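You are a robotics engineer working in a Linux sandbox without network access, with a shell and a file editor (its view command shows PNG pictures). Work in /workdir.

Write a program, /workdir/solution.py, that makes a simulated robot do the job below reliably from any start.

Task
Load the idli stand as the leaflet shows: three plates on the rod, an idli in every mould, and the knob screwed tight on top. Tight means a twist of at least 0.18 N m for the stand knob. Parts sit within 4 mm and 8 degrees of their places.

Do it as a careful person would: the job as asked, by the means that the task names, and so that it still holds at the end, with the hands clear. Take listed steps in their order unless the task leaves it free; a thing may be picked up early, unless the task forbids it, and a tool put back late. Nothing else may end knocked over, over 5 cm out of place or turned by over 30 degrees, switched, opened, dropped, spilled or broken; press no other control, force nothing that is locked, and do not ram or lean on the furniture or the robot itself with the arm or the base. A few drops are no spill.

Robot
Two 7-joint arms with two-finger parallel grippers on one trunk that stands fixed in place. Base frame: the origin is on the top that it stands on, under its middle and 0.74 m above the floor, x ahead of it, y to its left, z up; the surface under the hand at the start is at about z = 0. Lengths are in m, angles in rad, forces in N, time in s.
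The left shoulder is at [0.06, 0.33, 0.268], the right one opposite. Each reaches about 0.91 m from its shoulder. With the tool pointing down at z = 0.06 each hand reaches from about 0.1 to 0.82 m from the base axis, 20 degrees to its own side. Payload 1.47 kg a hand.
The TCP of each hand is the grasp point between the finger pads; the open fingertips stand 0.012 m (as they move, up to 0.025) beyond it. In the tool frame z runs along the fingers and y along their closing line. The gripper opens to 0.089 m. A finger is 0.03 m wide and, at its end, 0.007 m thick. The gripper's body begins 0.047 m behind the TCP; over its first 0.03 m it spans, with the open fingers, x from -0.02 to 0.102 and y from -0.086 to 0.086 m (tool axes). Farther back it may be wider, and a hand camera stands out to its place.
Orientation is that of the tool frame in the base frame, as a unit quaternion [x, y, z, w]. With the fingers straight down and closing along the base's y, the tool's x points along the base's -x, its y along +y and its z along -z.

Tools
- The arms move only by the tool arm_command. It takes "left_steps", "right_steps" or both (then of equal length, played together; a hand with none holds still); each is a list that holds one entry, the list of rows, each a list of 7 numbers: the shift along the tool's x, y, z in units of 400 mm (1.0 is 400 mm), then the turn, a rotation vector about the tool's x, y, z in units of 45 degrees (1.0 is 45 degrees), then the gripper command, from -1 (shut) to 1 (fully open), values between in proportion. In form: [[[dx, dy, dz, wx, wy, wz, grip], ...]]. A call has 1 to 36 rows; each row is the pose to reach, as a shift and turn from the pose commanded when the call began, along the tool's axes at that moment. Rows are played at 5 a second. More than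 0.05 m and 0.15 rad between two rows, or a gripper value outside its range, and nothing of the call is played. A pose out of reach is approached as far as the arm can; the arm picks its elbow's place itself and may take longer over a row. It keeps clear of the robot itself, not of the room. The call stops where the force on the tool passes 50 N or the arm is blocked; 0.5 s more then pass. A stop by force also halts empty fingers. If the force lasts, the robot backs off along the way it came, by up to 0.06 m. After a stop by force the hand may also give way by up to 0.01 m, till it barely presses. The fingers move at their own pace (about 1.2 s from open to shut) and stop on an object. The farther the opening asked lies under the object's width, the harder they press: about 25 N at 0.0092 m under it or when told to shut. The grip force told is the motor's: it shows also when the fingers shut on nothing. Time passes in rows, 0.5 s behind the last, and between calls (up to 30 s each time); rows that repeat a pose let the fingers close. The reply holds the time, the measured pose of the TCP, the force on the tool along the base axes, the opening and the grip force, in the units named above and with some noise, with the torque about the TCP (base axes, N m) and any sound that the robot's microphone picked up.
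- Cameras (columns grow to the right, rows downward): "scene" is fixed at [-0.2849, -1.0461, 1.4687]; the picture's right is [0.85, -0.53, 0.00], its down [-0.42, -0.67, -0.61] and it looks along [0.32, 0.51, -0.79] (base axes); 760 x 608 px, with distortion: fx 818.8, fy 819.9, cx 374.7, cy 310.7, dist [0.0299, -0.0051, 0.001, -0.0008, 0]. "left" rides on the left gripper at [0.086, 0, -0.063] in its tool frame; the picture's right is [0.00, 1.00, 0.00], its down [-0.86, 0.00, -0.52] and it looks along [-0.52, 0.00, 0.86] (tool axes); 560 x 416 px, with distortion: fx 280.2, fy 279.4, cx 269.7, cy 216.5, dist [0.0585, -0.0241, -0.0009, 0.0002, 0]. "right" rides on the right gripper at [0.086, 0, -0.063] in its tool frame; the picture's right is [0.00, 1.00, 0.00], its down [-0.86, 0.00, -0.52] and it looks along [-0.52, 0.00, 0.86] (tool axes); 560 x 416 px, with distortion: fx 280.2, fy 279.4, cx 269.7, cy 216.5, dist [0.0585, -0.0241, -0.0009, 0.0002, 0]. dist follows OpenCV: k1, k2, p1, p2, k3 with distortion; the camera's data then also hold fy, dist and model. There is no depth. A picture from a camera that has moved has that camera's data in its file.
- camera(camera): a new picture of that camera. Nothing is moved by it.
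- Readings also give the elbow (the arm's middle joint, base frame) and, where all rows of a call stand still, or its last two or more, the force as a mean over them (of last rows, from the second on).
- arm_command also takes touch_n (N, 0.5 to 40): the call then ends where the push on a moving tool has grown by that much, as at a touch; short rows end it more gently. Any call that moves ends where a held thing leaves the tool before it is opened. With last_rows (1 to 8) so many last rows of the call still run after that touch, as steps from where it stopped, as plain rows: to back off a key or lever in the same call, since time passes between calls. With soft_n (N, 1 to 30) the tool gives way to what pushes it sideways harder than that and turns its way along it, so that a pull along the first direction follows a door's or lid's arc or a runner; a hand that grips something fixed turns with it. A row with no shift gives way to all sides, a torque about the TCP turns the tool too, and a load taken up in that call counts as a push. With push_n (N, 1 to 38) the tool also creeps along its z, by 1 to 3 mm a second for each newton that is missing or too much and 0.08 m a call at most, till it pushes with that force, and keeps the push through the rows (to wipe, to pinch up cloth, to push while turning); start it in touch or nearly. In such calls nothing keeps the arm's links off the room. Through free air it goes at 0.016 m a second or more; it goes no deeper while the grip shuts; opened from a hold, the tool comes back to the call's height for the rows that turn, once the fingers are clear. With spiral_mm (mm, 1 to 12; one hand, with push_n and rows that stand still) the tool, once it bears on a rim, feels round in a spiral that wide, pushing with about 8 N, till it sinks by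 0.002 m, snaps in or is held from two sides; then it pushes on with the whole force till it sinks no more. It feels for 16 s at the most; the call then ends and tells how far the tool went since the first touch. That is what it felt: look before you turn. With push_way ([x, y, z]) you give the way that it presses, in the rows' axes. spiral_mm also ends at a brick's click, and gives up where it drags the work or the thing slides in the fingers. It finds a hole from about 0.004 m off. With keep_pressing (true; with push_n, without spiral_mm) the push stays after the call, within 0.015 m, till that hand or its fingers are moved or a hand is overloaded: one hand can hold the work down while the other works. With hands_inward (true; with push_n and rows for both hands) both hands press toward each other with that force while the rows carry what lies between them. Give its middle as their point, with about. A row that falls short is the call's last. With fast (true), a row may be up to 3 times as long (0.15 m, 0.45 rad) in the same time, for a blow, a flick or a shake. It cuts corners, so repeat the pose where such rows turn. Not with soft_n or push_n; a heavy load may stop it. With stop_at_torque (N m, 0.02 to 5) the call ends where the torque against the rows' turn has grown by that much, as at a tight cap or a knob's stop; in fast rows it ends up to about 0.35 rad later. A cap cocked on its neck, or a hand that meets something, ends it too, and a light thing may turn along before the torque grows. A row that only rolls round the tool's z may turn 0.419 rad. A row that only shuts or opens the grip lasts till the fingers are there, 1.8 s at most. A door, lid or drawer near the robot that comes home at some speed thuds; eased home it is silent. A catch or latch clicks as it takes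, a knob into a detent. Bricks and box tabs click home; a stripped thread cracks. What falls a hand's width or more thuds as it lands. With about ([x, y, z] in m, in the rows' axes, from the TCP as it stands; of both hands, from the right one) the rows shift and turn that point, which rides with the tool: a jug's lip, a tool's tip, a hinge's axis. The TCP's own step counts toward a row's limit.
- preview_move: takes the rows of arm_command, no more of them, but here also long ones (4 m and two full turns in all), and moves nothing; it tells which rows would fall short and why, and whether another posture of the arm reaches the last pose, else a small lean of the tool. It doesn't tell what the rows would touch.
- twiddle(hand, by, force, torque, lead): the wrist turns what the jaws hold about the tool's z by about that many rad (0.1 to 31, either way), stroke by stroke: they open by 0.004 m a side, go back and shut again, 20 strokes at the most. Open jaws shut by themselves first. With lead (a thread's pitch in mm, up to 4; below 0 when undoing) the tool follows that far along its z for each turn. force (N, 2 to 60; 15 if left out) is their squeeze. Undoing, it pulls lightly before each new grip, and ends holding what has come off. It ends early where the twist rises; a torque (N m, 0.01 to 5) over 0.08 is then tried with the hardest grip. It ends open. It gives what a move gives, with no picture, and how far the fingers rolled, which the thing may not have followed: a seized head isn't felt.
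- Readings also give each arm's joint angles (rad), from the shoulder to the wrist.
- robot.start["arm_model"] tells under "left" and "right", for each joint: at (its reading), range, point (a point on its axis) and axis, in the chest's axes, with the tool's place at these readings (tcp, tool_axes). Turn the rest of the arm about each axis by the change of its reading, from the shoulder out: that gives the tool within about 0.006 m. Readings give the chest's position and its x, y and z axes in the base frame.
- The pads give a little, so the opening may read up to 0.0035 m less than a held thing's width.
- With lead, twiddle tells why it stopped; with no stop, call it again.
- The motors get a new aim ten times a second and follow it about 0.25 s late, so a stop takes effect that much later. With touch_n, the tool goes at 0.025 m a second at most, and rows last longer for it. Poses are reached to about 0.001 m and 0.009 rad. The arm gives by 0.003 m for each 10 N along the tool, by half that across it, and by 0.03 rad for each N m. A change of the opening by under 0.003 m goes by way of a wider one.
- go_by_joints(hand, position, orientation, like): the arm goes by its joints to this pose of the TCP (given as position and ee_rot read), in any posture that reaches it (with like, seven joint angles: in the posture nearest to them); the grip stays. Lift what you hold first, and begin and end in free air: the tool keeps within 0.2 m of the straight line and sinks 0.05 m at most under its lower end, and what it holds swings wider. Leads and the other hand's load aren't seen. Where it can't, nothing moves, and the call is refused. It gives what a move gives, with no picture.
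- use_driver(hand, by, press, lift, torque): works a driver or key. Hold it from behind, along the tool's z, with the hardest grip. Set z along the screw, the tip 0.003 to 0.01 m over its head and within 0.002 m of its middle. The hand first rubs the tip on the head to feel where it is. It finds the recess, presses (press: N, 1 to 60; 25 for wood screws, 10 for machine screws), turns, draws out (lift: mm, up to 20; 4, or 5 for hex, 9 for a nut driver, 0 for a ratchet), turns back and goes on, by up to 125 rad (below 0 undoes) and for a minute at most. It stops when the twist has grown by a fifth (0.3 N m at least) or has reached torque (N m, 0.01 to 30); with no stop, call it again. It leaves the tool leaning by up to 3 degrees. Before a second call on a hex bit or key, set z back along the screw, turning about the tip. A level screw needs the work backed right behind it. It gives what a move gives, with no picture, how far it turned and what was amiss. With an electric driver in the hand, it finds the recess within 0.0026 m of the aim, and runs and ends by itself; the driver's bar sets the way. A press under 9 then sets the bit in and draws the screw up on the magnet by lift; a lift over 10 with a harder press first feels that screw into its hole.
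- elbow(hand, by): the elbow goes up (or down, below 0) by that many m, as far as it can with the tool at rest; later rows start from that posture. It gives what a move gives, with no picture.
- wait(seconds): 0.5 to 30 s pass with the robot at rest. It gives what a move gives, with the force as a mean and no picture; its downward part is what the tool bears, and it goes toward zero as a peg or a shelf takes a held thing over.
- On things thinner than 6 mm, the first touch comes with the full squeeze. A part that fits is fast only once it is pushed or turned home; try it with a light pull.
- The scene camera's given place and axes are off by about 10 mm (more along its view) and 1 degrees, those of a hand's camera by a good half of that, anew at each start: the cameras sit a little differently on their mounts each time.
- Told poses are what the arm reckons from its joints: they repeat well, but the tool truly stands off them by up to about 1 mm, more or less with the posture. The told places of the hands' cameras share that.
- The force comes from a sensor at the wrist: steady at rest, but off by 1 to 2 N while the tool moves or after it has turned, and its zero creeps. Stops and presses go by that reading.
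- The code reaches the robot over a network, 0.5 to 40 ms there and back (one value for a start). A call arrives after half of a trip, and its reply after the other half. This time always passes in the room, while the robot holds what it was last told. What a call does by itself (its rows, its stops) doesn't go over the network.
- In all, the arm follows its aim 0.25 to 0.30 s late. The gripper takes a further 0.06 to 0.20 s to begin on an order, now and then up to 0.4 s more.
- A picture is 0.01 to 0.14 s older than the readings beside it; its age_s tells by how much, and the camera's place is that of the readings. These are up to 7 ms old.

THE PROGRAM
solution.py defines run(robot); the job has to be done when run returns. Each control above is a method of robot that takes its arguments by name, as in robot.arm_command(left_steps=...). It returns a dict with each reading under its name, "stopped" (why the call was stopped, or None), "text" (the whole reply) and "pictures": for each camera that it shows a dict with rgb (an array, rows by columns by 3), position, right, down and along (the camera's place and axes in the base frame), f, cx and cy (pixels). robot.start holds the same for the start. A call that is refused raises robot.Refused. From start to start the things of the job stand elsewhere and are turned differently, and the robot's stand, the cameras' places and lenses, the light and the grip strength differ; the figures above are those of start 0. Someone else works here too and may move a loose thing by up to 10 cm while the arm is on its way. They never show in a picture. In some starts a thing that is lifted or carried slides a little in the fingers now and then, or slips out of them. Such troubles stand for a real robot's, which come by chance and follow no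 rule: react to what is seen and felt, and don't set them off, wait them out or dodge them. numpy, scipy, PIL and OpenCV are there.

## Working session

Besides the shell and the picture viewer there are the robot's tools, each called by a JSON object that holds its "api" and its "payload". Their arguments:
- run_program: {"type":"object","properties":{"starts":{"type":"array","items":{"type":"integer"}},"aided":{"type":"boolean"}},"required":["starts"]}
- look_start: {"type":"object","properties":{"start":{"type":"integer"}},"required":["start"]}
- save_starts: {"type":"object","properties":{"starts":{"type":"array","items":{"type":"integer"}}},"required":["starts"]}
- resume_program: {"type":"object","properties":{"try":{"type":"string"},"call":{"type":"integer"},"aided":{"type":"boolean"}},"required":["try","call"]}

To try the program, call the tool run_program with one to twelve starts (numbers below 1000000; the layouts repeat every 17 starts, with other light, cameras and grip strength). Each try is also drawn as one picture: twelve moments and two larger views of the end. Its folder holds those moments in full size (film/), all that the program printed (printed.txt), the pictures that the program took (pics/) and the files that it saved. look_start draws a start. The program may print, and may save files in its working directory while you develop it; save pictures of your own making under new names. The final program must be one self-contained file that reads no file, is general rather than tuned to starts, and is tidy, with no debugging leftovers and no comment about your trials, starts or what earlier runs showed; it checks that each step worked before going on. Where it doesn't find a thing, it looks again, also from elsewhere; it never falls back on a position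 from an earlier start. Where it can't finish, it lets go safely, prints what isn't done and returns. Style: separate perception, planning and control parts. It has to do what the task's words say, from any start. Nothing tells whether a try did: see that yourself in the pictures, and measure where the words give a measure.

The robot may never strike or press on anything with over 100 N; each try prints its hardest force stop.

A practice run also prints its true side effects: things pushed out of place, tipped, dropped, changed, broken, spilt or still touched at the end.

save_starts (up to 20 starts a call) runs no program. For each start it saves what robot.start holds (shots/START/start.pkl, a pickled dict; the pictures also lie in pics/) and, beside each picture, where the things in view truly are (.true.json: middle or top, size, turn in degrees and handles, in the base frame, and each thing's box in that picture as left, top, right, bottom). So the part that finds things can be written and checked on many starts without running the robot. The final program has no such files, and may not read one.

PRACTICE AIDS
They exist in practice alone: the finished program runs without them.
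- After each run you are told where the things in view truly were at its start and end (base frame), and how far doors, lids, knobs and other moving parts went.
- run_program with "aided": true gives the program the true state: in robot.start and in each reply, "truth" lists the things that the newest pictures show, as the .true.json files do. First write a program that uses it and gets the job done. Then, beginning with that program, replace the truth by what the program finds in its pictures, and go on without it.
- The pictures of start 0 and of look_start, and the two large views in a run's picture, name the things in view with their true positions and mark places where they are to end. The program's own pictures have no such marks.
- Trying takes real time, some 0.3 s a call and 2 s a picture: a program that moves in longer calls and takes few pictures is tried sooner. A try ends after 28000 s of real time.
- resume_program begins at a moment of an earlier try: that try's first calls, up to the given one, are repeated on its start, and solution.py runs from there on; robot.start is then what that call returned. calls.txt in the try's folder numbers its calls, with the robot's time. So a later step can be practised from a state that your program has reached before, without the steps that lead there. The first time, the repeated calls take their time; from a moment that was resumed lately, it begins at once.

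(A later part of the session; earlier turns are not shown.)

View /workdir/v/scenes0.png

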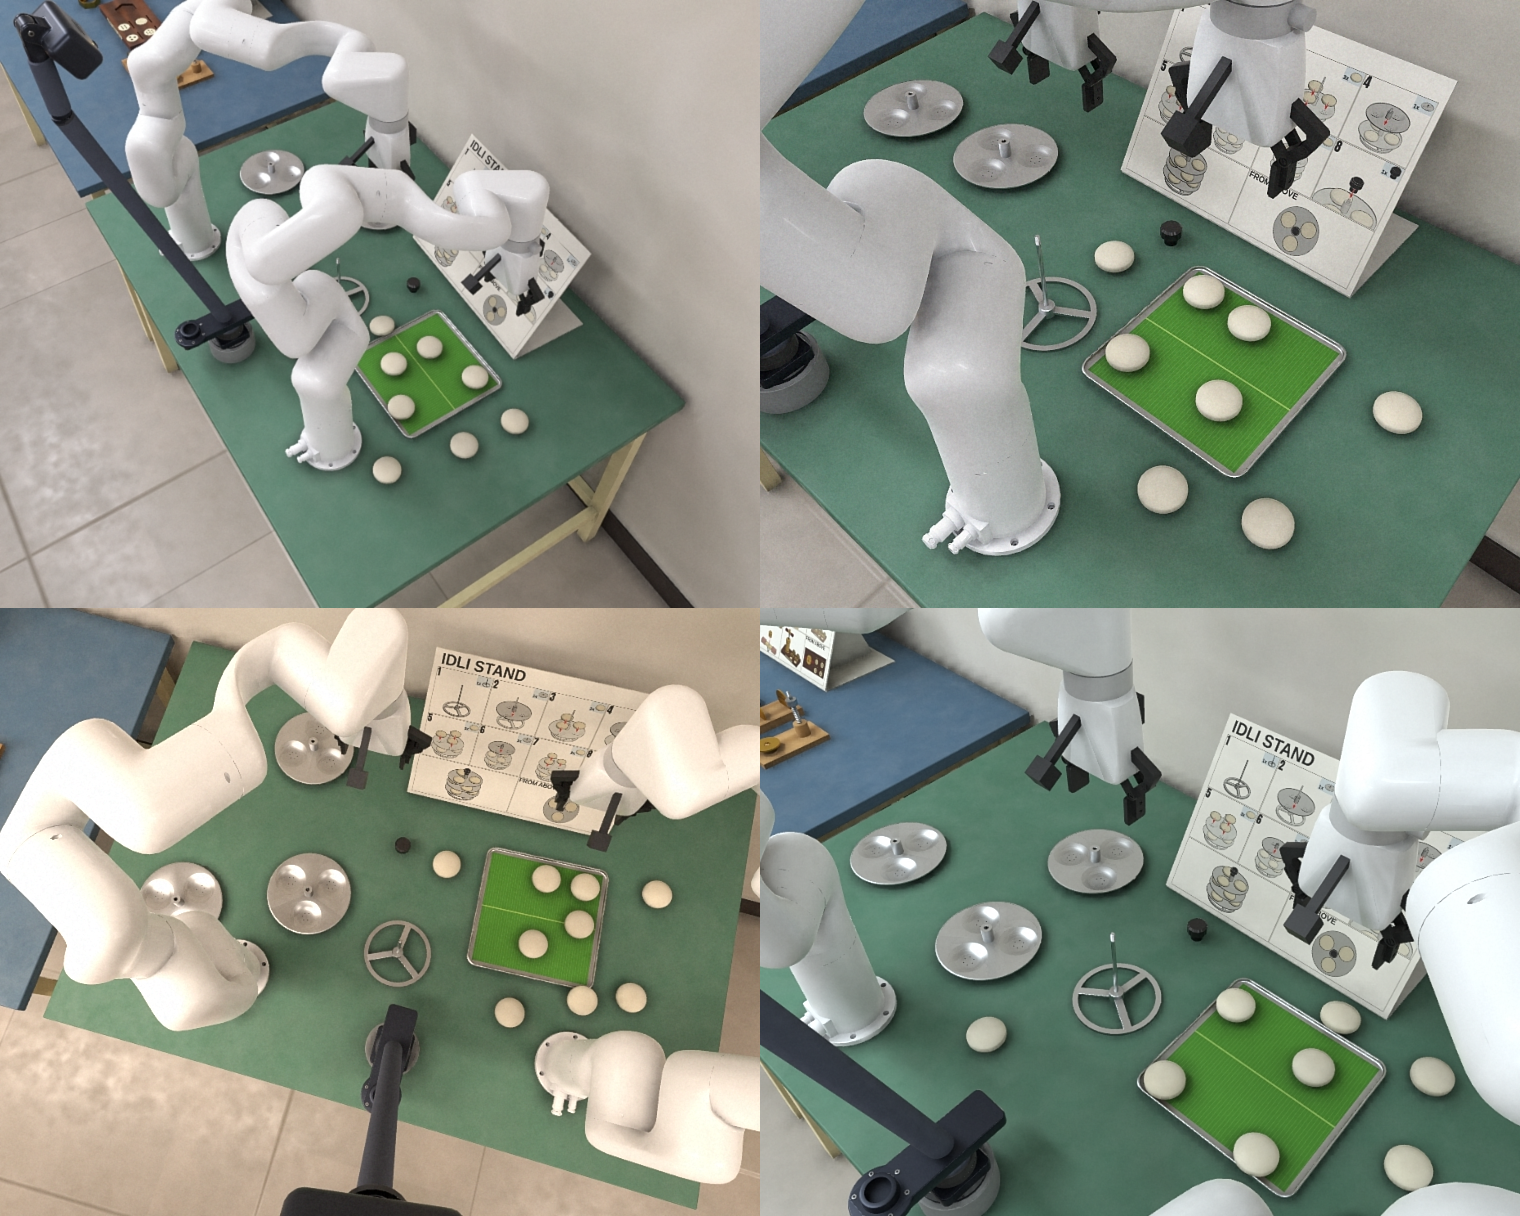

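View /workdir/v/scenes4.png

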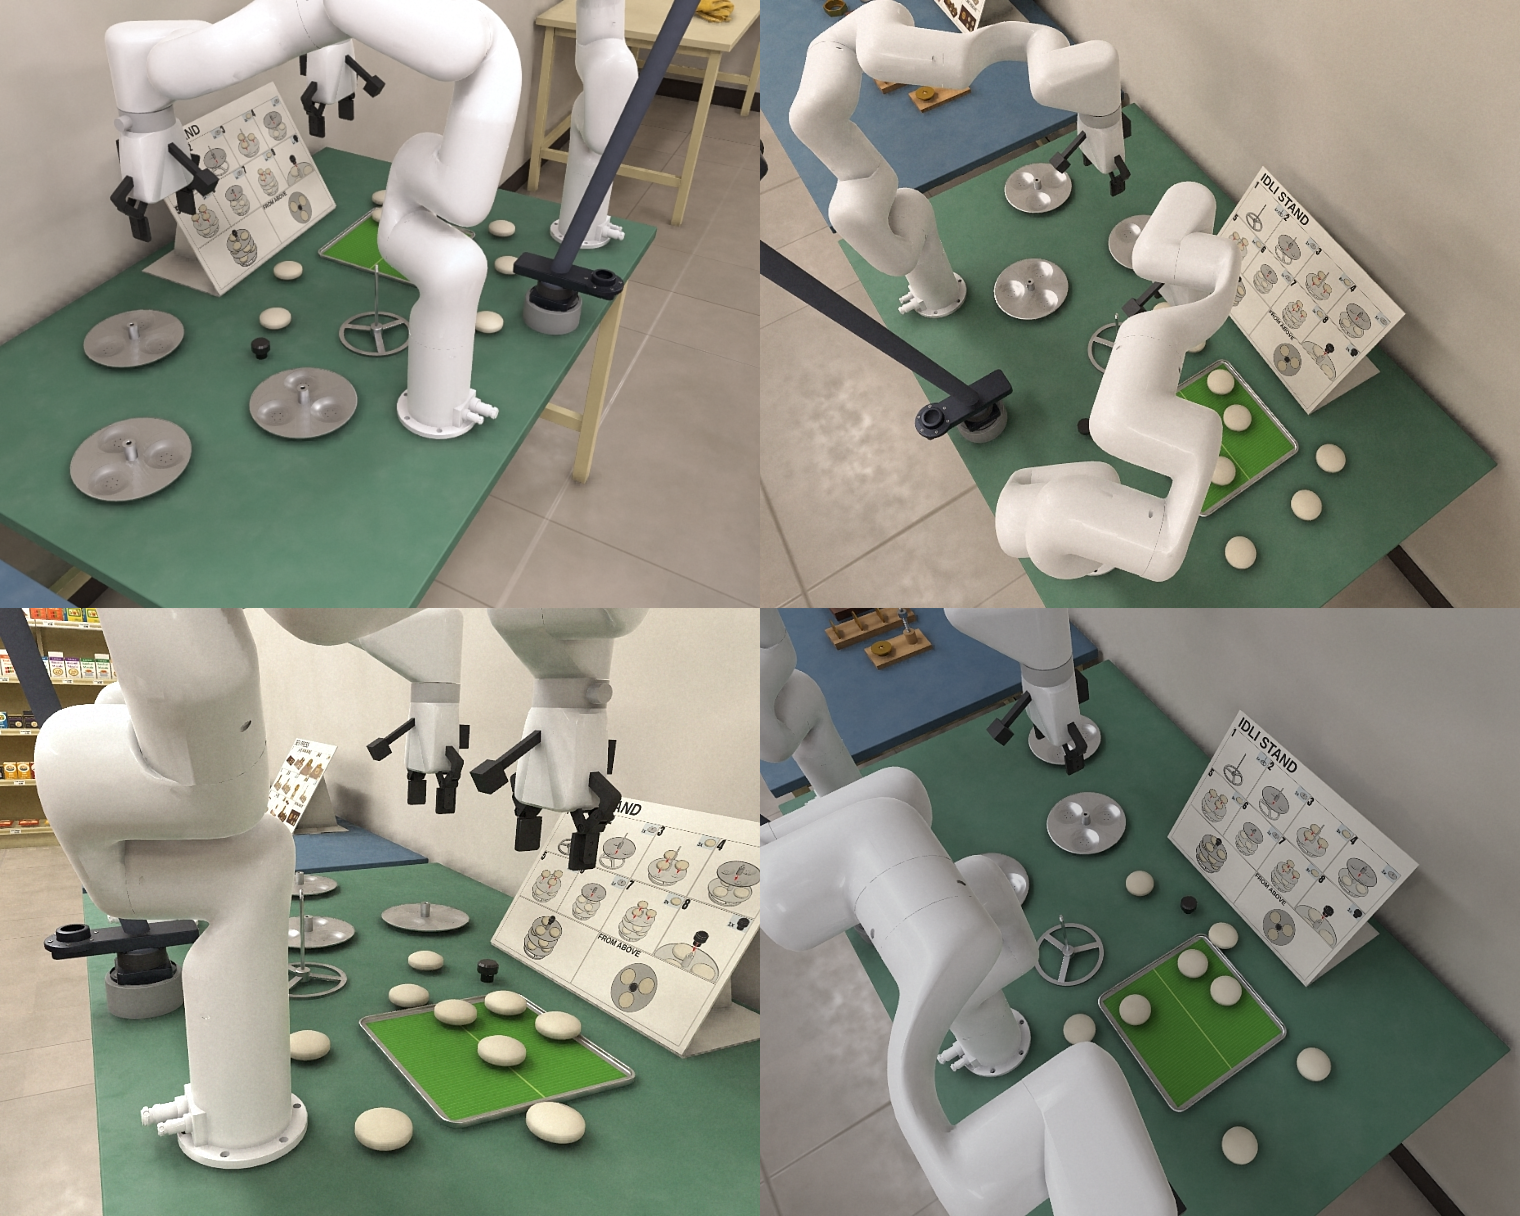

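View /workdir/v/scenes12.png

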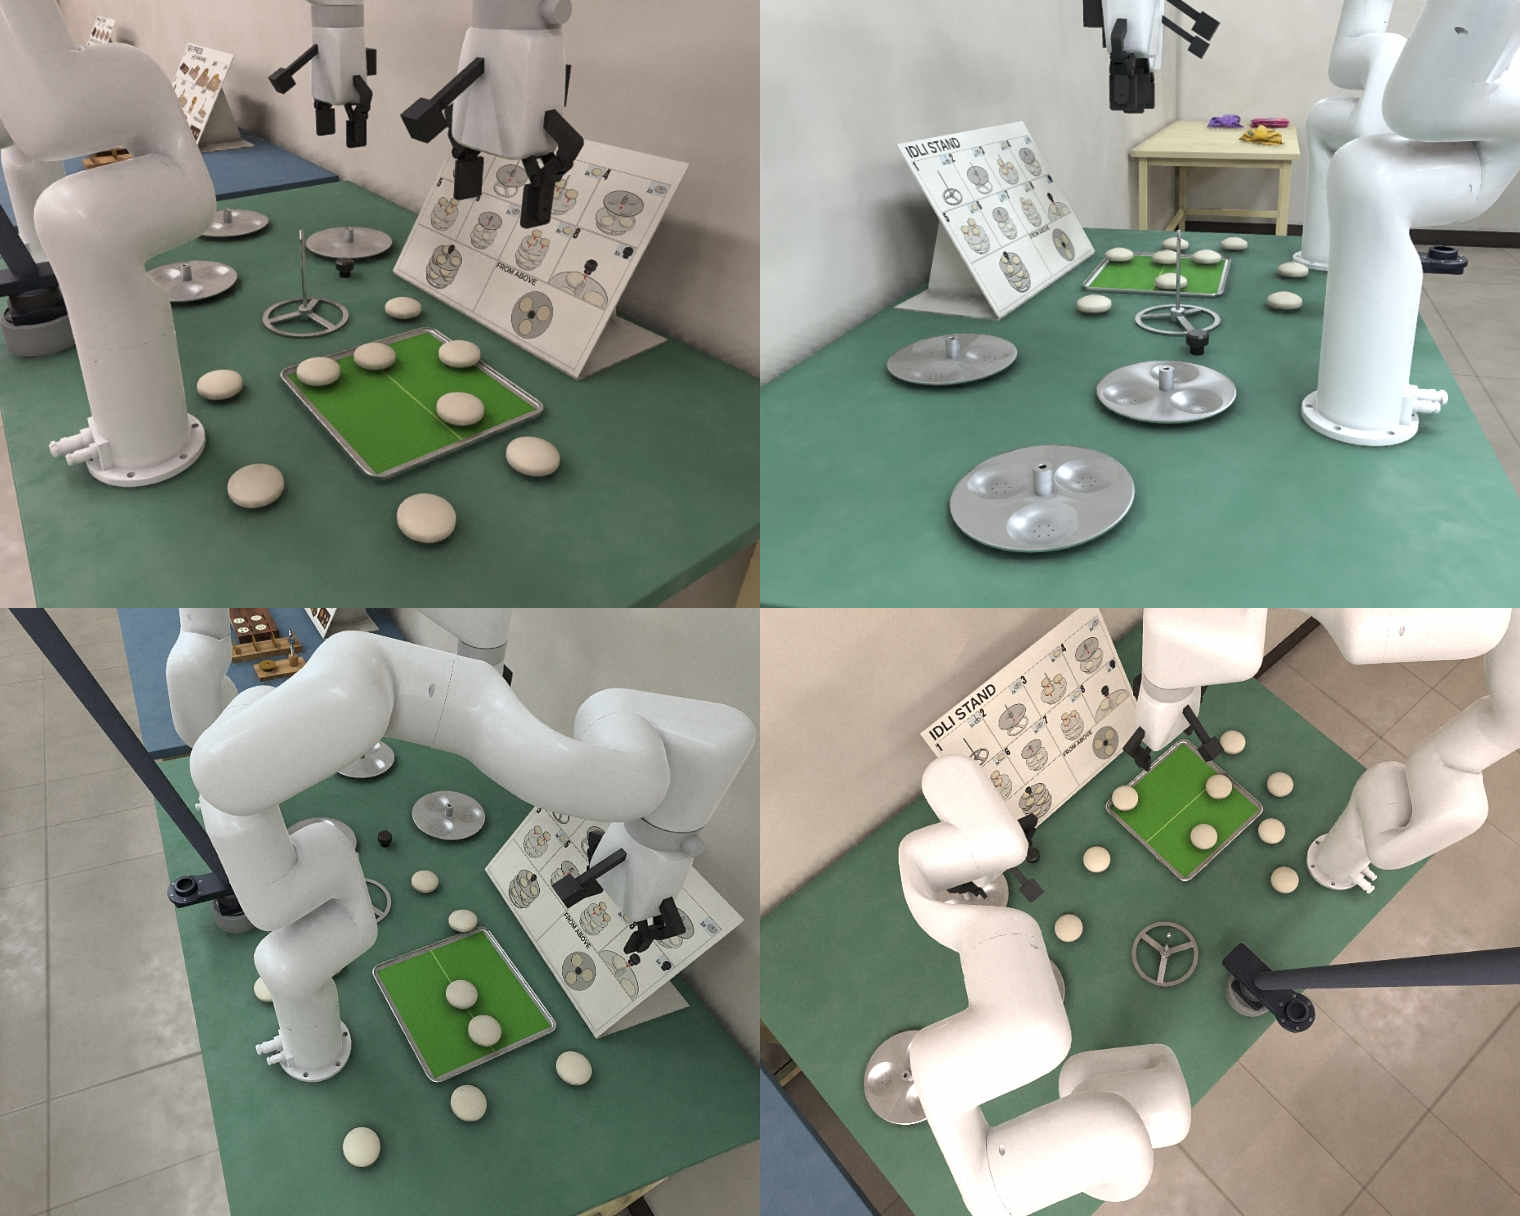

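```bash
cd /workdir; cat > lib0.py <<'E'
import numpy as np, pickle, json
from scipy.spatial.transform import Rotation as Rot

DOWN = Rot.from_quat([0, 1, 0, 0])
def pose_R(yaw, pitch=0.0):
    """yaw about base z; pitch about the tool's y"""
    return Rot.from_euler('z', yaw) * DOWN * Rot.from_euler('y', pitch)

class Ctl:
    def __init__(s, robot):
        s.r = robot; s.last = robot.start
        s.p = {h: np.array(robot.start[h+'_position']) for h in ('left','right')}
        s.R = {h: Rot.from_quat(robot.start[h+'_ee_rot']) for h in ('left','right')}
        s.g = {h: min(1,robot.start[h+'_opening']/0.089*2-1) for h in ('left','right')}
        s.n=0
    def rows(s, h, p, R, g, step=0.045, rstep=0.14, hold=0):
        d = s.R[h].inv().apply(np.array(p) - s.p[h]); w = (s.R[h].inv()*R).as_rotvec()
        n = int(max(1, np.ceil(np.linalg.norm(d)/step), np.ceil(np.linalg.norm(w)/rstep)))
        rows = [[*(d*k/n/0.4), *(w*k/n/(np.pi/4)), g] for k in range(1, n+1)]
        return [[float(x) for x in r] for r in rows + [rows[-1]]*hold]
    def move(s, h, p=None, R=None, opening=None, step=0.045, rstep=0.14, hold=0, quiet=False, **kw):
        p = s.p[h] if p is None else np.array(p, float); R = s.R[h] if R is None else R
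        g = s.g[h] if opening is None else opening/0.089*2-1
        r = s.r.arm_command(**{h+'_steps': [s.rows(h,p,R,g,step,rstep,hold)]}, **kw)
        s.last = r; s.g[h] = g
        e=np.array(r[h+'_position'])-p
        if r['stopped'] or kw or np.linalg.norm(e)>0.004:
            s.p[h] = np.array(r[h+'_position']); s.R[h] = Rot.from_quat(r[h+'_ee_rot'])
        else:
            s.p[h] = p; s.R[h] = R
        if not quiet: print(h, 't',r['time_s'], 'pos', r[h+'_position'], 'err', np.round(e*1000,1), 'rot', np.round(np.degrees((Rot.from_quat(r[h+'_ee_rot'])*R.inv()).as_rotvec()),2), 'F', r[h+'_contact_force'], 'M', r[h+'_moment'], 'op', r[h+'_opening'], r[h+'_gripper_force'], 'q', r[h+'_joint angles'], r['stopped'], list(r.get('pictures',{})))
        return r
    def snap(s, cam, name):
        r = s.r.camera(camera=cam)
        pickle.dump(r, open(f'{name}.pkl','wb'))
        return r
E
cat lib0.py > solution.py; cat >> solution.py <<'E'

def run(robot):
    c = Ctl(robot)
    print([x for x in dir(robot) if not x.startswith('_')])
    r=c.move('left',[0.35,0.2,0.3])
    print(r['text']); print(r.keys())
    # leaflet
    r=robot.preview_move(right_steps=[c.rows('right',[0.47,-0.165,0.24],pose_R(0,-0.5),1)])
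    print(r)
    c.move('right',[0.43,-0.165,0.27],pose_R(0,-0.5))
    r=c.snap('right','leaf0'); print(r['text'], r.keys())
    for i,(y,z,x) in enumerate([(-0.06,0.24,0.53),(-0.165,0.24,0.53),(-0.27,0.24,0.53),(-0.27,0.13,0.46),(-0.165,0.13,0.46),(-0.06,0.13,0.46)]):
        c.move('right',[x,y,z],pose_R(0,-0.4))
        c.snap('right',f'leaf{i+1}')
    c.move('right',[0.40,-0.06,0.3],pose_R(0,0))
    c.move('right',[0.40,-0.4,0.3],pose_R(0,0))
    # plate
    c.move('left',[0.501,0.182,0.15]); c.snap('left','plate0')
    c.move('left',[0.501,0.182,0.08]); c.snap('left','plate1')
    c.move('left',[0.53,0.182,0.10],pose_R(0,0.54)); c.snap('left','plate2')
    c.move('left',[0.4,0.1,0.3],pose_R(0,0))
    c.move('left',[0.268,-0.02,0.25],pose_R(0,0)); c.snap('left','foot0')
    c.move('left',[0.268,-0.02,0.18],pose_R(0,0)); c.snap('left','foot1')
    c.snap('scene','scene')
E
```

```text
(no output)
```

{"api": "run_program", "payload": {"starts": [0], "aided": true}}

```text
start 0: the program ran to its end; ended at 28 s after 30 calls; force stops 0; side effects: none; picture: runs/002_start0/film.png
truly, at the start (base frame, m): idli stand foot middle [0.268, -0.02, 0.072], turned -90.0 degrees; idli plate middle [0.208, 0.181, 0.019], turned -87.0 degrees; frozen idli middle [0.303, -0.144, 0.015], turned -125.0 degrees; frozen idli middle [0.222, -0.345, 0.017], turned -17.0 degrees; frozen idli middle [0.121, -0.448, 0.013], turned -23.0 degrees; idli plate middle [0.501, 0.182, 0.019], turned -34.0 degrees; frozen idli middle [0.402, -0.497, 0.013], turned -97.0 degrees; frozen idli middle [0.282, -0.486, 0.013], turned 162.0 degrees; idli plate middle [0.332, 0.44, 0.019], turned 45.0 degrees; frozen idli middle [0.268, -0.246, 0.017], turned 95.0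 degrees; frozen idli middle [0.358, -0.252, 0.017], turned -118.0 degrees; frozen idli middle [0.396, -0.368, 0.017], turned -90.0 degrees; stand knob middle [0.426, -0.087, 0.015], turned -158.0 degrees; steel tray middle [0.318, -0.29, 0.005], turned -90.0 degrees; idli stand leaflet middle [0.603, -0.165, 0.133], turned -92.0 degrees
truly, at the end (base frame, m): idli stand foot middle [0.268, -0.02, 0.072], turned -90.0 degrees; idli plate middle [0.208, 0.181, 0.019], turned -87.0 degrees; frozen idli middle [0.303, -0.144, 0.015], turned -125.0 degrees; frozen idli middle [0.222, -0.345, 0.017], turned -17.0 degrees; frozen idli middle [0.121, -0.448, 0.013], turned -23.0 degrees; idli plate middle [0.501, 0.182, 0.019], turned -34.0 degrees; frozen idli middle [0.402, -0.497, 0.013], turned -97.0 degrees; frozen idli middle [0.112, -0.091, 0.013], turned 107.0 degrees; frozen idli middle [0.282, -0.486, 0.013], turned 162.0 degrees; idli plate middle [0.332, 0.44, 0.019], turned 45.0 degrees; frozen idli middle [0.268, -0.246, 0.017], turned 95.0 degrees; frozen idli middle [0.358, -0.252, 0.017], turned -118.0 degrees; frozen idli middle [0.396, -0.368, 0.017], turned -90.0 degrees; stand knob middle [0.426, -0.087, 0.015], turned -158.0 degrees; steel tray middle [0.318, -0.29, 0.005], turned -90.0 degrees; idli stand leaflet middle [0.603, -0.165, 0.133], turned -92.0 degrees
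.1, -0.3] M [-0.01, -0.08, -0.01] op 0.089 0.1 q [-1.154, -0.876, 1.293, 2.227, 0.986, 0.963, 2.833] None []
right t 8.1 pos [0.5298, -0.2699, 0.2402] err [-0.2  0.1  0.2] rot [0.22 0.07 0.05] F [-0.2, -0.2, -0.8] M [0.01, -0.06, 0.01] op 0.089 0.0 q [-1.229, -0.785, 1.189, 2.327, 0.972, 0.923, 2.597] None []
right t 10.2 pos [0.4605, -0.2694, 0.1304] err [0.5 0.6 0.4] rot [0.22 0.07 0.05] F [-0.5, 0.0, -0.3] M [0.0, -0.08, 0.0] op 0.089 0.1 q [-1.056, -0.799, 1.325, 2.656, 1.269, 0.674, 2.447] None []
right t 11.4 pos [0.4604, -0.1642, 0.1299] err [ 0.4  0.8 -0.1] rot [ 0.05  0.07 -0.22] F [-0.5, 0.3, -0.5] M [-0.02, -0.09, 0.0] op 0.089 0.0 q [-0.953, -0.895, 1.452, 2.545, 1.223, 0.707, 2.773] None []
right t 13.4 pos [0.4603, -0.0601, 0.1298] err [ 0.3 -0.1 -0.2] rot [ 0.25  0.07 -0.07] F [-0.5, 0.1, -0.2] M [-0.01, -0.06, 0.0] op 0.089 0.1 q [-0.955, -0.99, 1.569, 2.346, 1.175, 0.78, 3.046] None []
right t 15.9 pos [0.4009, -0.0597, 0.2993] err [ 0.9  0.3 -0.7] rot [0.11 0.   0.23] F [0.1, -0.3, -0.3] M [0.04, 0.01, 0.0] op 0.089 0.0 q [-1.117, -1.061, 1.11, 1.913, 0.927, 1.775, 3.06] None []
right t 18.2 pos [0.3999, -0.4003, 0.2994] err [-0.1 -0.3 -0.6] rot [0.23 0.   0.11] F [0.1, -0.1, -0.1] M [0.02, 0.02, -0.01] op 0.089 0.2 q [-1.382, -0.791, 0.838, 2.229, 0.56, 1.518, 2.386] None []
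left t 20.6 pos [0.5008, 0.1821, 0.1505] err [-0.2  0.1  0.5] rot [0. 0. 0.] F [0.1, 0.0, 0.0] M [0.0, 0.02, 0.01] op 0.089 0.0 q [0.576, 0.082, -0.257, 2.183, 0.028, 0.88, -2.838] None []
left t 21.6 pos [0.5002, 0.1824, 0.0804] err [-0.8  0.4  0.4] rot [0.   0.11 0.11] F [0.2, 0.1, 0.3] M [-0.01, 0.03, 0.01] op 0.089 0.1 q [0.555, 0.215, -0.234, 2.248, 0.079, 0.688, -2.875] None []
left t 23.0 pos [0.5297, 0.1829, 0.1003] err [-0.3  0.9  0.3] rot [-0.14 -0.2  -0.08] F [-0.5, 0.2, 0.4] M [-0.02, -0.08, 0.01] op 0.089 0.1 q [0.401, 0.654, -0.213, 1.496, 0.232, 1.538, -3.016] None []
left t 25.7 pos [0.4008, 0.1003, 0.2997] err [ 0.8  0.3 -0.3] rot [-0.11  0.11  0.11] F [0.1, 0.0, -0.1] M [0.01, 0.0, 0.01] op 0.089 0.1 q [0.656, -0.23, -0.058, 2.077, -0.01, 1.295, -2.536] None []
left t 27.2 pos [0.2683, -0.0202, 0.2497] err [ 0.3 -0.2 -0.3] rot [0.   0.   0.11] F [-0.1, 0.1, -0.1] M [-0.02, 0.0, 0.01] op 0.089 0.0 q [0.815, -0.225, 0.202, 2.21, 0.049, 1.154, -2.147] None []
left t 28.3 pos [0.268, -0.0204, 0.1799] err [ 0.  -0.4 -0.1] rot [0.   0.11 0.11] F [0.5, 0.0, 0.0] M [0.0, 0.07, 0.01] op 0.089 0.0 q [0.813, -0.152, 0.215, 2.347, 0.042, 0.942, -2.138] None []
```

```bash
cd /workdir; ls -R runs/002_start0 | head -90; head -c 5500 runs/002_start0/printed.txt; cat runs/002_start0/calls.txt | head
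```

```text
runs/002_start0:
calls.txt
film
film.png
foot0.pkl
foot1.pkl
leaf0.pkl
leaf1.pkl
leaf2.pkl
leaf3.pkl
leaf4.pkl
leaf5.pkl
leaf6.pkl
pics
plate0.pkl
plate1.pkl
plate2.pkl
printed.txt
scene.pkl
solution.py

runs/002_start0/film:
00_0s.png
01_6s.png
02_6s.png
03_11s.png
04_11s.png
05_18s.png
06_18s.png
07_26s.png
08_26s.png
09_28s.png
10_28s.png
11_28s.png

runs/002_start0/pics:
000_left.json
000_left.png
000_right.json
000_right.png
000_scene.json
000_scene.png
004_right.json
004_right.png
007_right.json
007_right.png
009_right.json
009_right.png
011_right.json
011_right.png
013_right.json
013_right.png
016_right.json
016_right.png
018_right.json
018_right.png
023_left.json
023_left.png
025_left.json
025_left.png
027_left.json
027_left.png
031_left.json
031_left.png
033_left.json
033_left.png
034_scene.json
034_scene.png
['Refused', 'start']
left t 2.6 pos [0.3507, 0.1997, 0.3012] err [ 0.7 -0.3  1.2] rot [0. 0. 0.] F [-0.1, 0.3, 0.1] M [-0.04, -0.01, 0.0] op 0.089 0.0 q [0.599, -0.557, -0.138, 2.335, -0.073, 1.36, -2.644] None []
time_s: 2.6
left_position: [0.3507, 0.1997, 0.3012]
left_ee_rot: [0.0, 1.0, 0.0, 0.0]
left_contact_force: [-0.1, 0.3, 0.1]
left_moment: [-0.04, -0.01, 0.0]
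left_opening: 0.089
left_gripper_force: 0.0
left_joint angles: [0.599, -0.557, -0.138, 2.335, -0.073, 1.36, -2.644]
left_elbow: [-0.0271, 0.3978, 0.5439]
right_position: [0.4393, -0.3746, 0.2844]
right_ee_rot: [0.0, 1.0, 0.0, 0.0]
right_contact_force: [-0.1, 0.0, -0.4]
right_moment: [-0.01, -0.01, 0.0]
right_opening: 0.089
right_gripper_force: 0.1
right_joint angles: [-1.018, -0.469, 0.749, 2.196, 0.323, 1.316, 2.733]
right_elbow: [0.0389, -0.228, 0.5469]
left joints allow a turn about the tool's z of: [1.745, -6.283]
chest position: [0.0, 0.0, 0.2682]
chest axes: [[1.0, 0.0, 0.0], [0.0, 1.0, 0.0], [0.0, 0.0, 1.0]]
dict_keys(['stopped', 'text', 'time_s', 'left_position', 'left_ee_rot', 'left_contact_force', 'left_moment', 'left_opening', 'left_gripper_force', 'left_joint angles', 'left_elbow', 'right_position', 'right_ee_rot', 'right_contact_force', 'right_moment', 'right_opening', 'right_gripper_force', 'right_joint angles', 'right_elbow', "left joints allow a turn about the tool's z of", 'chest position', 'chest axes', 'truth', 'pictures'])
{'stopped': None, 'text': 'every row is in reach', 'every row is in reach': '', 'truth': [{'name': 'idli stand foot', 'centre': [0.268, -0.02, 0.072], 'size': [0.132, 0.132, 0.145], 'yaw': -90.0, 'tilt': 0, 'foot_top_z': [0.0, 0.145]}, {'name': 'idli plate', 'centre': [0.208, 0.181, 0.019], 'size': [0.166, 0.166, 0.038], 'yaw': -87.0, 'tilt': 0, 'foot_top_z': [0.0, 0.038]}, {'name': 'frozen idli', 'centre': [0.303, -0.144, 0.015], 'size': [0.056, 0.056, 0.025], 'yaw': -125.0, 'tilt': 11, 'foot_top_z': [-0.005, 0.034]}, {'name': 'frozen idli', 'centre': [0.222, -0.345, 0.017], 'size': [0.056, 0.056, 0.025], 'yaw': -17.0, 'tilt': 0, 'foot_top_z': [0.004, 0.029]}, {'name': 'frozen idli', 'centre': [0.121, -0.448, 0.013], 'size': [0.056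, 0.056, 0.025], 'yaw': -23.0, 'tilt': 0, 'foot_top_z': [0.0, 0.025]}, {'name': 'idli plate', 'centre': [0.501, 0.182, 0.019], 'size': [0.166, 0.166, 0.038], 'yaw': -34.0, 'tilt': 0, 'foot_top_z': [0.0, 0.038]}, {'name': 'frozen idli', 'centre': [0.402, -0.497, 0.013], 'size': [0.056, 0.056, 0.025], 'yaw': -97.0, 'tilt': 0, 'foot_top_z': [0.0, 0.025]}, {'name': 'frozen idli', 'centre': [0.282, -0.486, 0.013], 'size': [0.056, 0.056, 0.025], 'yaw': 162.0, 'tilt': 0, 'foot_top_z': [0.0, 0.025]}, {'name': 'idli plate', 'centre': [0.332, 0.44, 0.019], 'size': [0.166, 0.166, 0.038], 'yaw': 45.0, 'tilt': 0, 'foot_top_z': [0.0, 0.038]}, {'name': 'frozen idli', 'centre': [0.268, -0.246, 0.017], 'size': [0.056, 0.056, 0.025], 'yaw': 95.0, 'tilt': 0, 'foot_top_z': [0.004, 0.029]}, {'name': 'frozen idli', 'centre': [0.358, -0.252, 0.017], 'size': [0.056, 0.056, 0.025], 'yaw': -118.0, 'tilt': 0, 'foot_top_z': [0.004, 0.029]}, {'name': 'frozen idli', 'centre': [0.396, -0.368, 0.017], 'size': [0.056, 0.056, 0.025], 'yaw': -90.0, 'tilt': 0, 'foot_top_z': [0.004, 0.029]}, {'name': 'stand knob', 'centre': [0.426, -0.087, 0.015], 'size': [0.032, 0.032, 0.03], 'yaw': -158.0, 'tilt': 0, 'foot_top_z': [0.0, 0.03]}, {'name': 'steel tray', 'centre': [0.318, -0.29, 0.005], 'size': [0.25, 0.25, 0.009], 'yaw': -90.0, 'tilt': 0, 'foot_top_z': [0.0, 0.009]}, {'name': 'idli stand leaflet', 'centre': [0.603, -0.165, 0.133], 'size': [0.42, 0.193, 0.265], 'yaw': -92.0, 'tilt': 0, 'foot_top_z': [0.0, 0.265]}], 'pictures': {}}
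right t 4.2 pos [0.4299, -0.1646, 0.2702] err [-0.1  0.4  0.2] rot [-0.14  0.16  0.08] F [-0.3, -0.3, 0.0] M [0.05, -0.02, 0.03] op 0.089 0.0 q [-0.646, -1.045, 0.96, 2.531, 0.883, 0.953, 2.955] None []
taken dict_keys(['stopped', 'text', 'taken', 'truth', 'pictures'])
right t 5.7 pos [0.5304, -0.0594, 0.2401] err [0.4 0.6 0.1] rot [ 0.14  0.19 -0.09] F [-0.6, 0.3, -0.6] M [-0.03, -0.11, -0.01] op 0.089 0.1 q [-1.171, -0.962, 1.412, 2.033, 0.988, 1.035, 3.065] None []
right t 6.9 pos [0.5299, -0.165, 0.2397] err [-0.1  0.  -0.3] rot [0.22 0.07 0.05] F [-0.7, 0.1, -0.3] M [-0.01, -0.08, -0.01] op 0.089 0.1 q [-1.154, -0.876, 1.293, 2.227, 0.986, 0.963, 2.833] None []
right t 8.1 pos [0.5298, -0.2699, 0.2402] err [-0.2  0.1  0.2] rot [0.22 0.07 0.05] F [-0.2, -0.2, -0.8] M [0.01, -0.06, 0.01] op 0.089 0.0 q [-1.229, -0.785, 1.189, 2.327, 0.972, 0.923, 2.597] None []
right t 10.2 pos [0.4605, -0.2694, 0.1304] err [0.5 0.6 0.4] rot [0.22 0.07 0.05] F [-0.5, 0.0, -0.3] M [0.0, -0.08, 0.0] op 0.089 0.1 q [-1.056, -0.799, 1.325, 2.656, 1.269, 0.674, 2.447] None []
right t 11.4 pos [0.4604, -0.1642, 0.1299] err [ 0.4  0.8 -0.1] rot [ 0.05  0.07 -0.22] F [-0.5, 0.3, -0.5] M [-0.02, -0.09, 0.0] op 0.089 0.0 q [-0.953, -0.895, 1.452, 2.545, 1.223, 0.707, 2.773] None []
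right t 13.4 pos [0.4603, -0.0601, 0.1298] err [ 0.3 -0.1 -0.2] rot [ 0.25  0.07 -0.07] F [-0.5, 0.1, -0.2] M [-0.01, -0.06, 0.0] op 0.089 0.1 q [-0.955, -0.99, 1.569, 2.346, 1.175, 0.78, 3.046] None []
right t 15.9 pos [0.4009, -0.0597, 0.2993] err [ 0.9  0.3 -0.7] rot [0.11 0.   0.23] F [0.1, -0.3, -0.3] M [0.04, 0.01, 0.0] op 0.089 0.0 q [-1.117, -1.061, 1.11, 1.913, 0.927, 1.775, 3.06] None []
right t 18.2 pos [0.3999, -0.4003, 0.2994] err [-0.1 -0.3 -0.6] rot [0.23 0.   0.11] F [0.1, -0.1, -0.1] M [0.02, 0.02, -0.01] op 01 2.6 s arm_command
2 2.7 s preview_move
3 4.2 s arm_command
4 4.3 s camera
5 5.7 s arm_command
6 5.7 s camera
7 6.9 s arm_command
8 6.9 s camera
9 8.1 s arm_command
10 8.2 s camera
```

```bash
cd /workdir; cat > vu.py <<'E'
import pickle,cv2,numpy as np,json,glob,os
def pk(p):
    d=pickle.load(open(p,'rb')); return list(d['pictures'].values())[0]
def pic(p):
    d=json.load(open(p.replace('.png','.json')))
    d={k:(np.array(v) if isinstance(v,list) else v) for k,v in d.items()}
    d['rgb']=cv2.imread(p)[:,:,::-1].copy(); return d
def grid(ims,n,out):
    h=max(i.shape[0] for i in ims); w=max(i.shape[1] for i in ims)
    ims=[np.pad(i,((0,h-i.shape[0]),(0,w-i.shape[1]),(0,0))) for i in ims]
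    while len(ims)%n: ims.append(ims[0]*0)
    cv2.imwrite(out,np.vstack([np.hstack(ims[i:i+n]) for i in range(0,len(ims),n)])[:,:,::-1])
E
python3 -c "
from vu import *
R='runs/002_start0/'
grid([pk(R+f'leaf{i}.pkl')['rgb'][::-1,::-1] for i in (1,2,3,6,5,4)],3,'v/a.png')
grid([pk(R+f'{i}.pkl')['rgb'] for i in ('plate0','plate1','plate2','foot0','foot1','leaf0')],3,'v/b.png')
"
```

```text
(no output)
```

View /workdir/v/a.png

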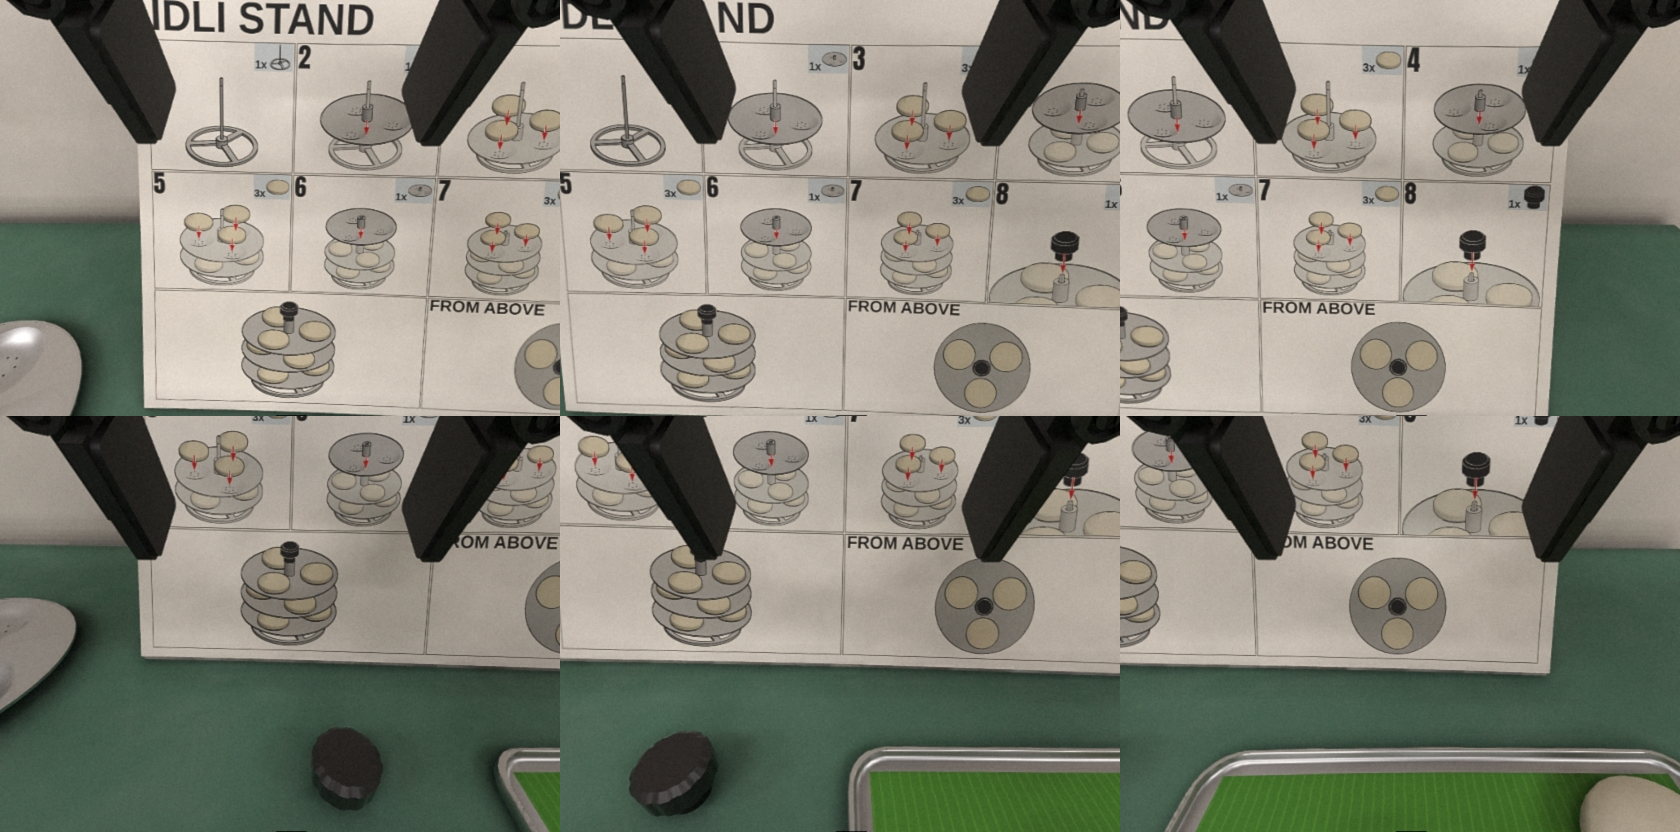

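View /workdir/v/b.png

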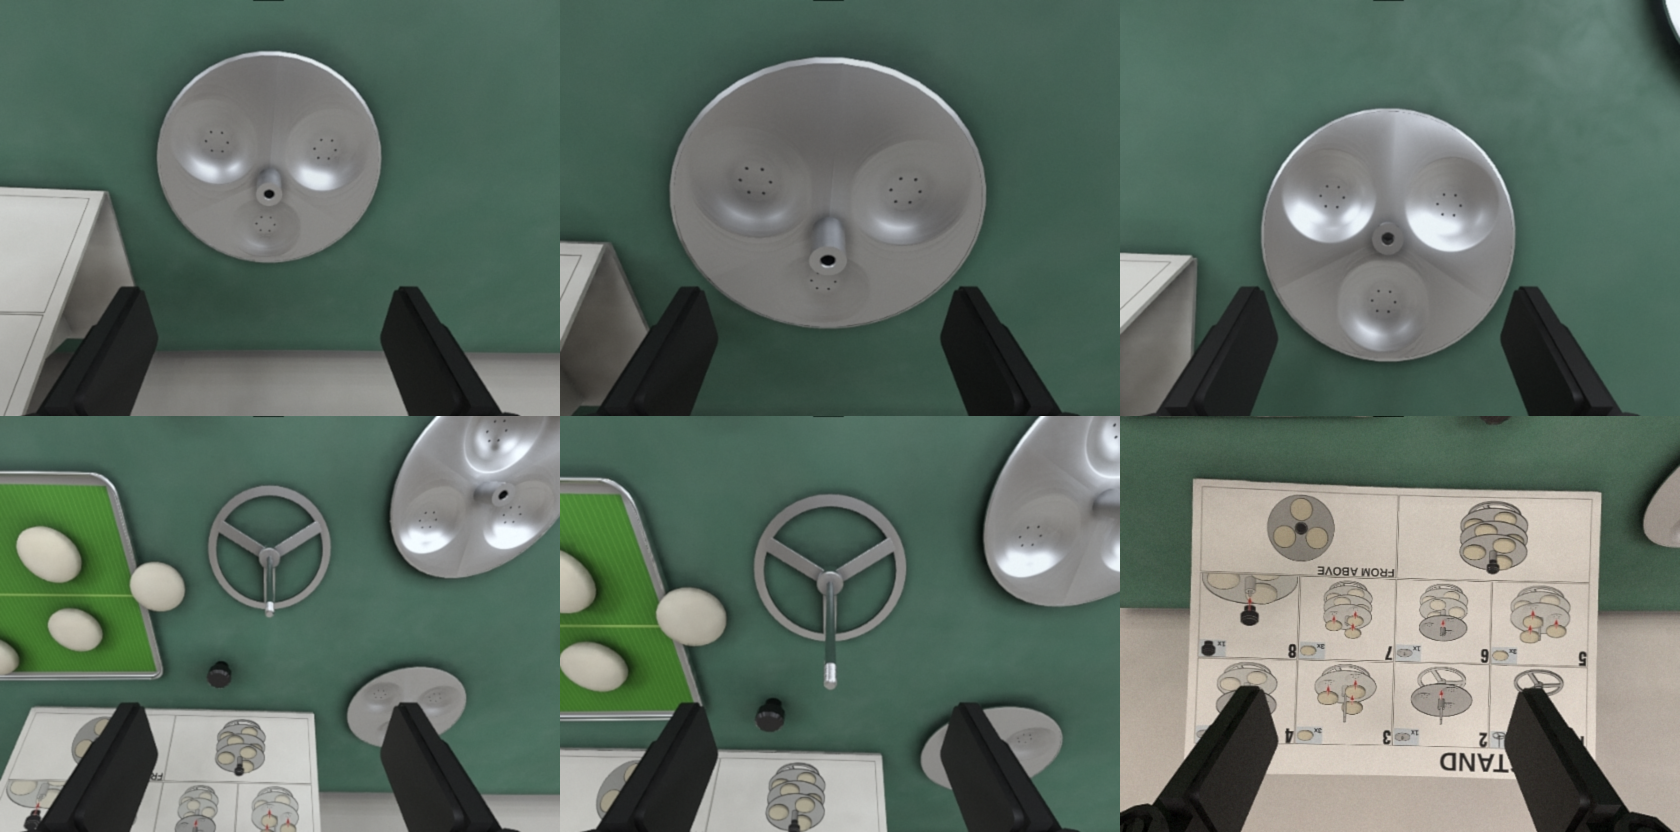

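```bash
cd /workdir; python3 -c "
from vu import *
R='runs/002_start0/'
a=pk(R+f'leaf1.pkl')['rgb'][::-1,::-1]; b=pk(R+f'leaf2.pkl')['rgb'][::-1,::-1]; c=pk(R+f'leaf3.pkl')['rgb'][::-1,::-1]
def z(i,x,y): return cv2.resize(np.ascontiguousarray(i[y-60:y+60,x-60:x+60]),None,fx=4,fy=4,interpolation=cv2.INTER_CUBIC)
grid([z(a,222,120),z(b,215,120),z(b,360,120),z(c,360,125),z(a,222,240),z(b,215,240),z(b,356,245),z(a,288,350),z(c,278,355)],3,'v/a.png')
"
```

```text
(no output)
```

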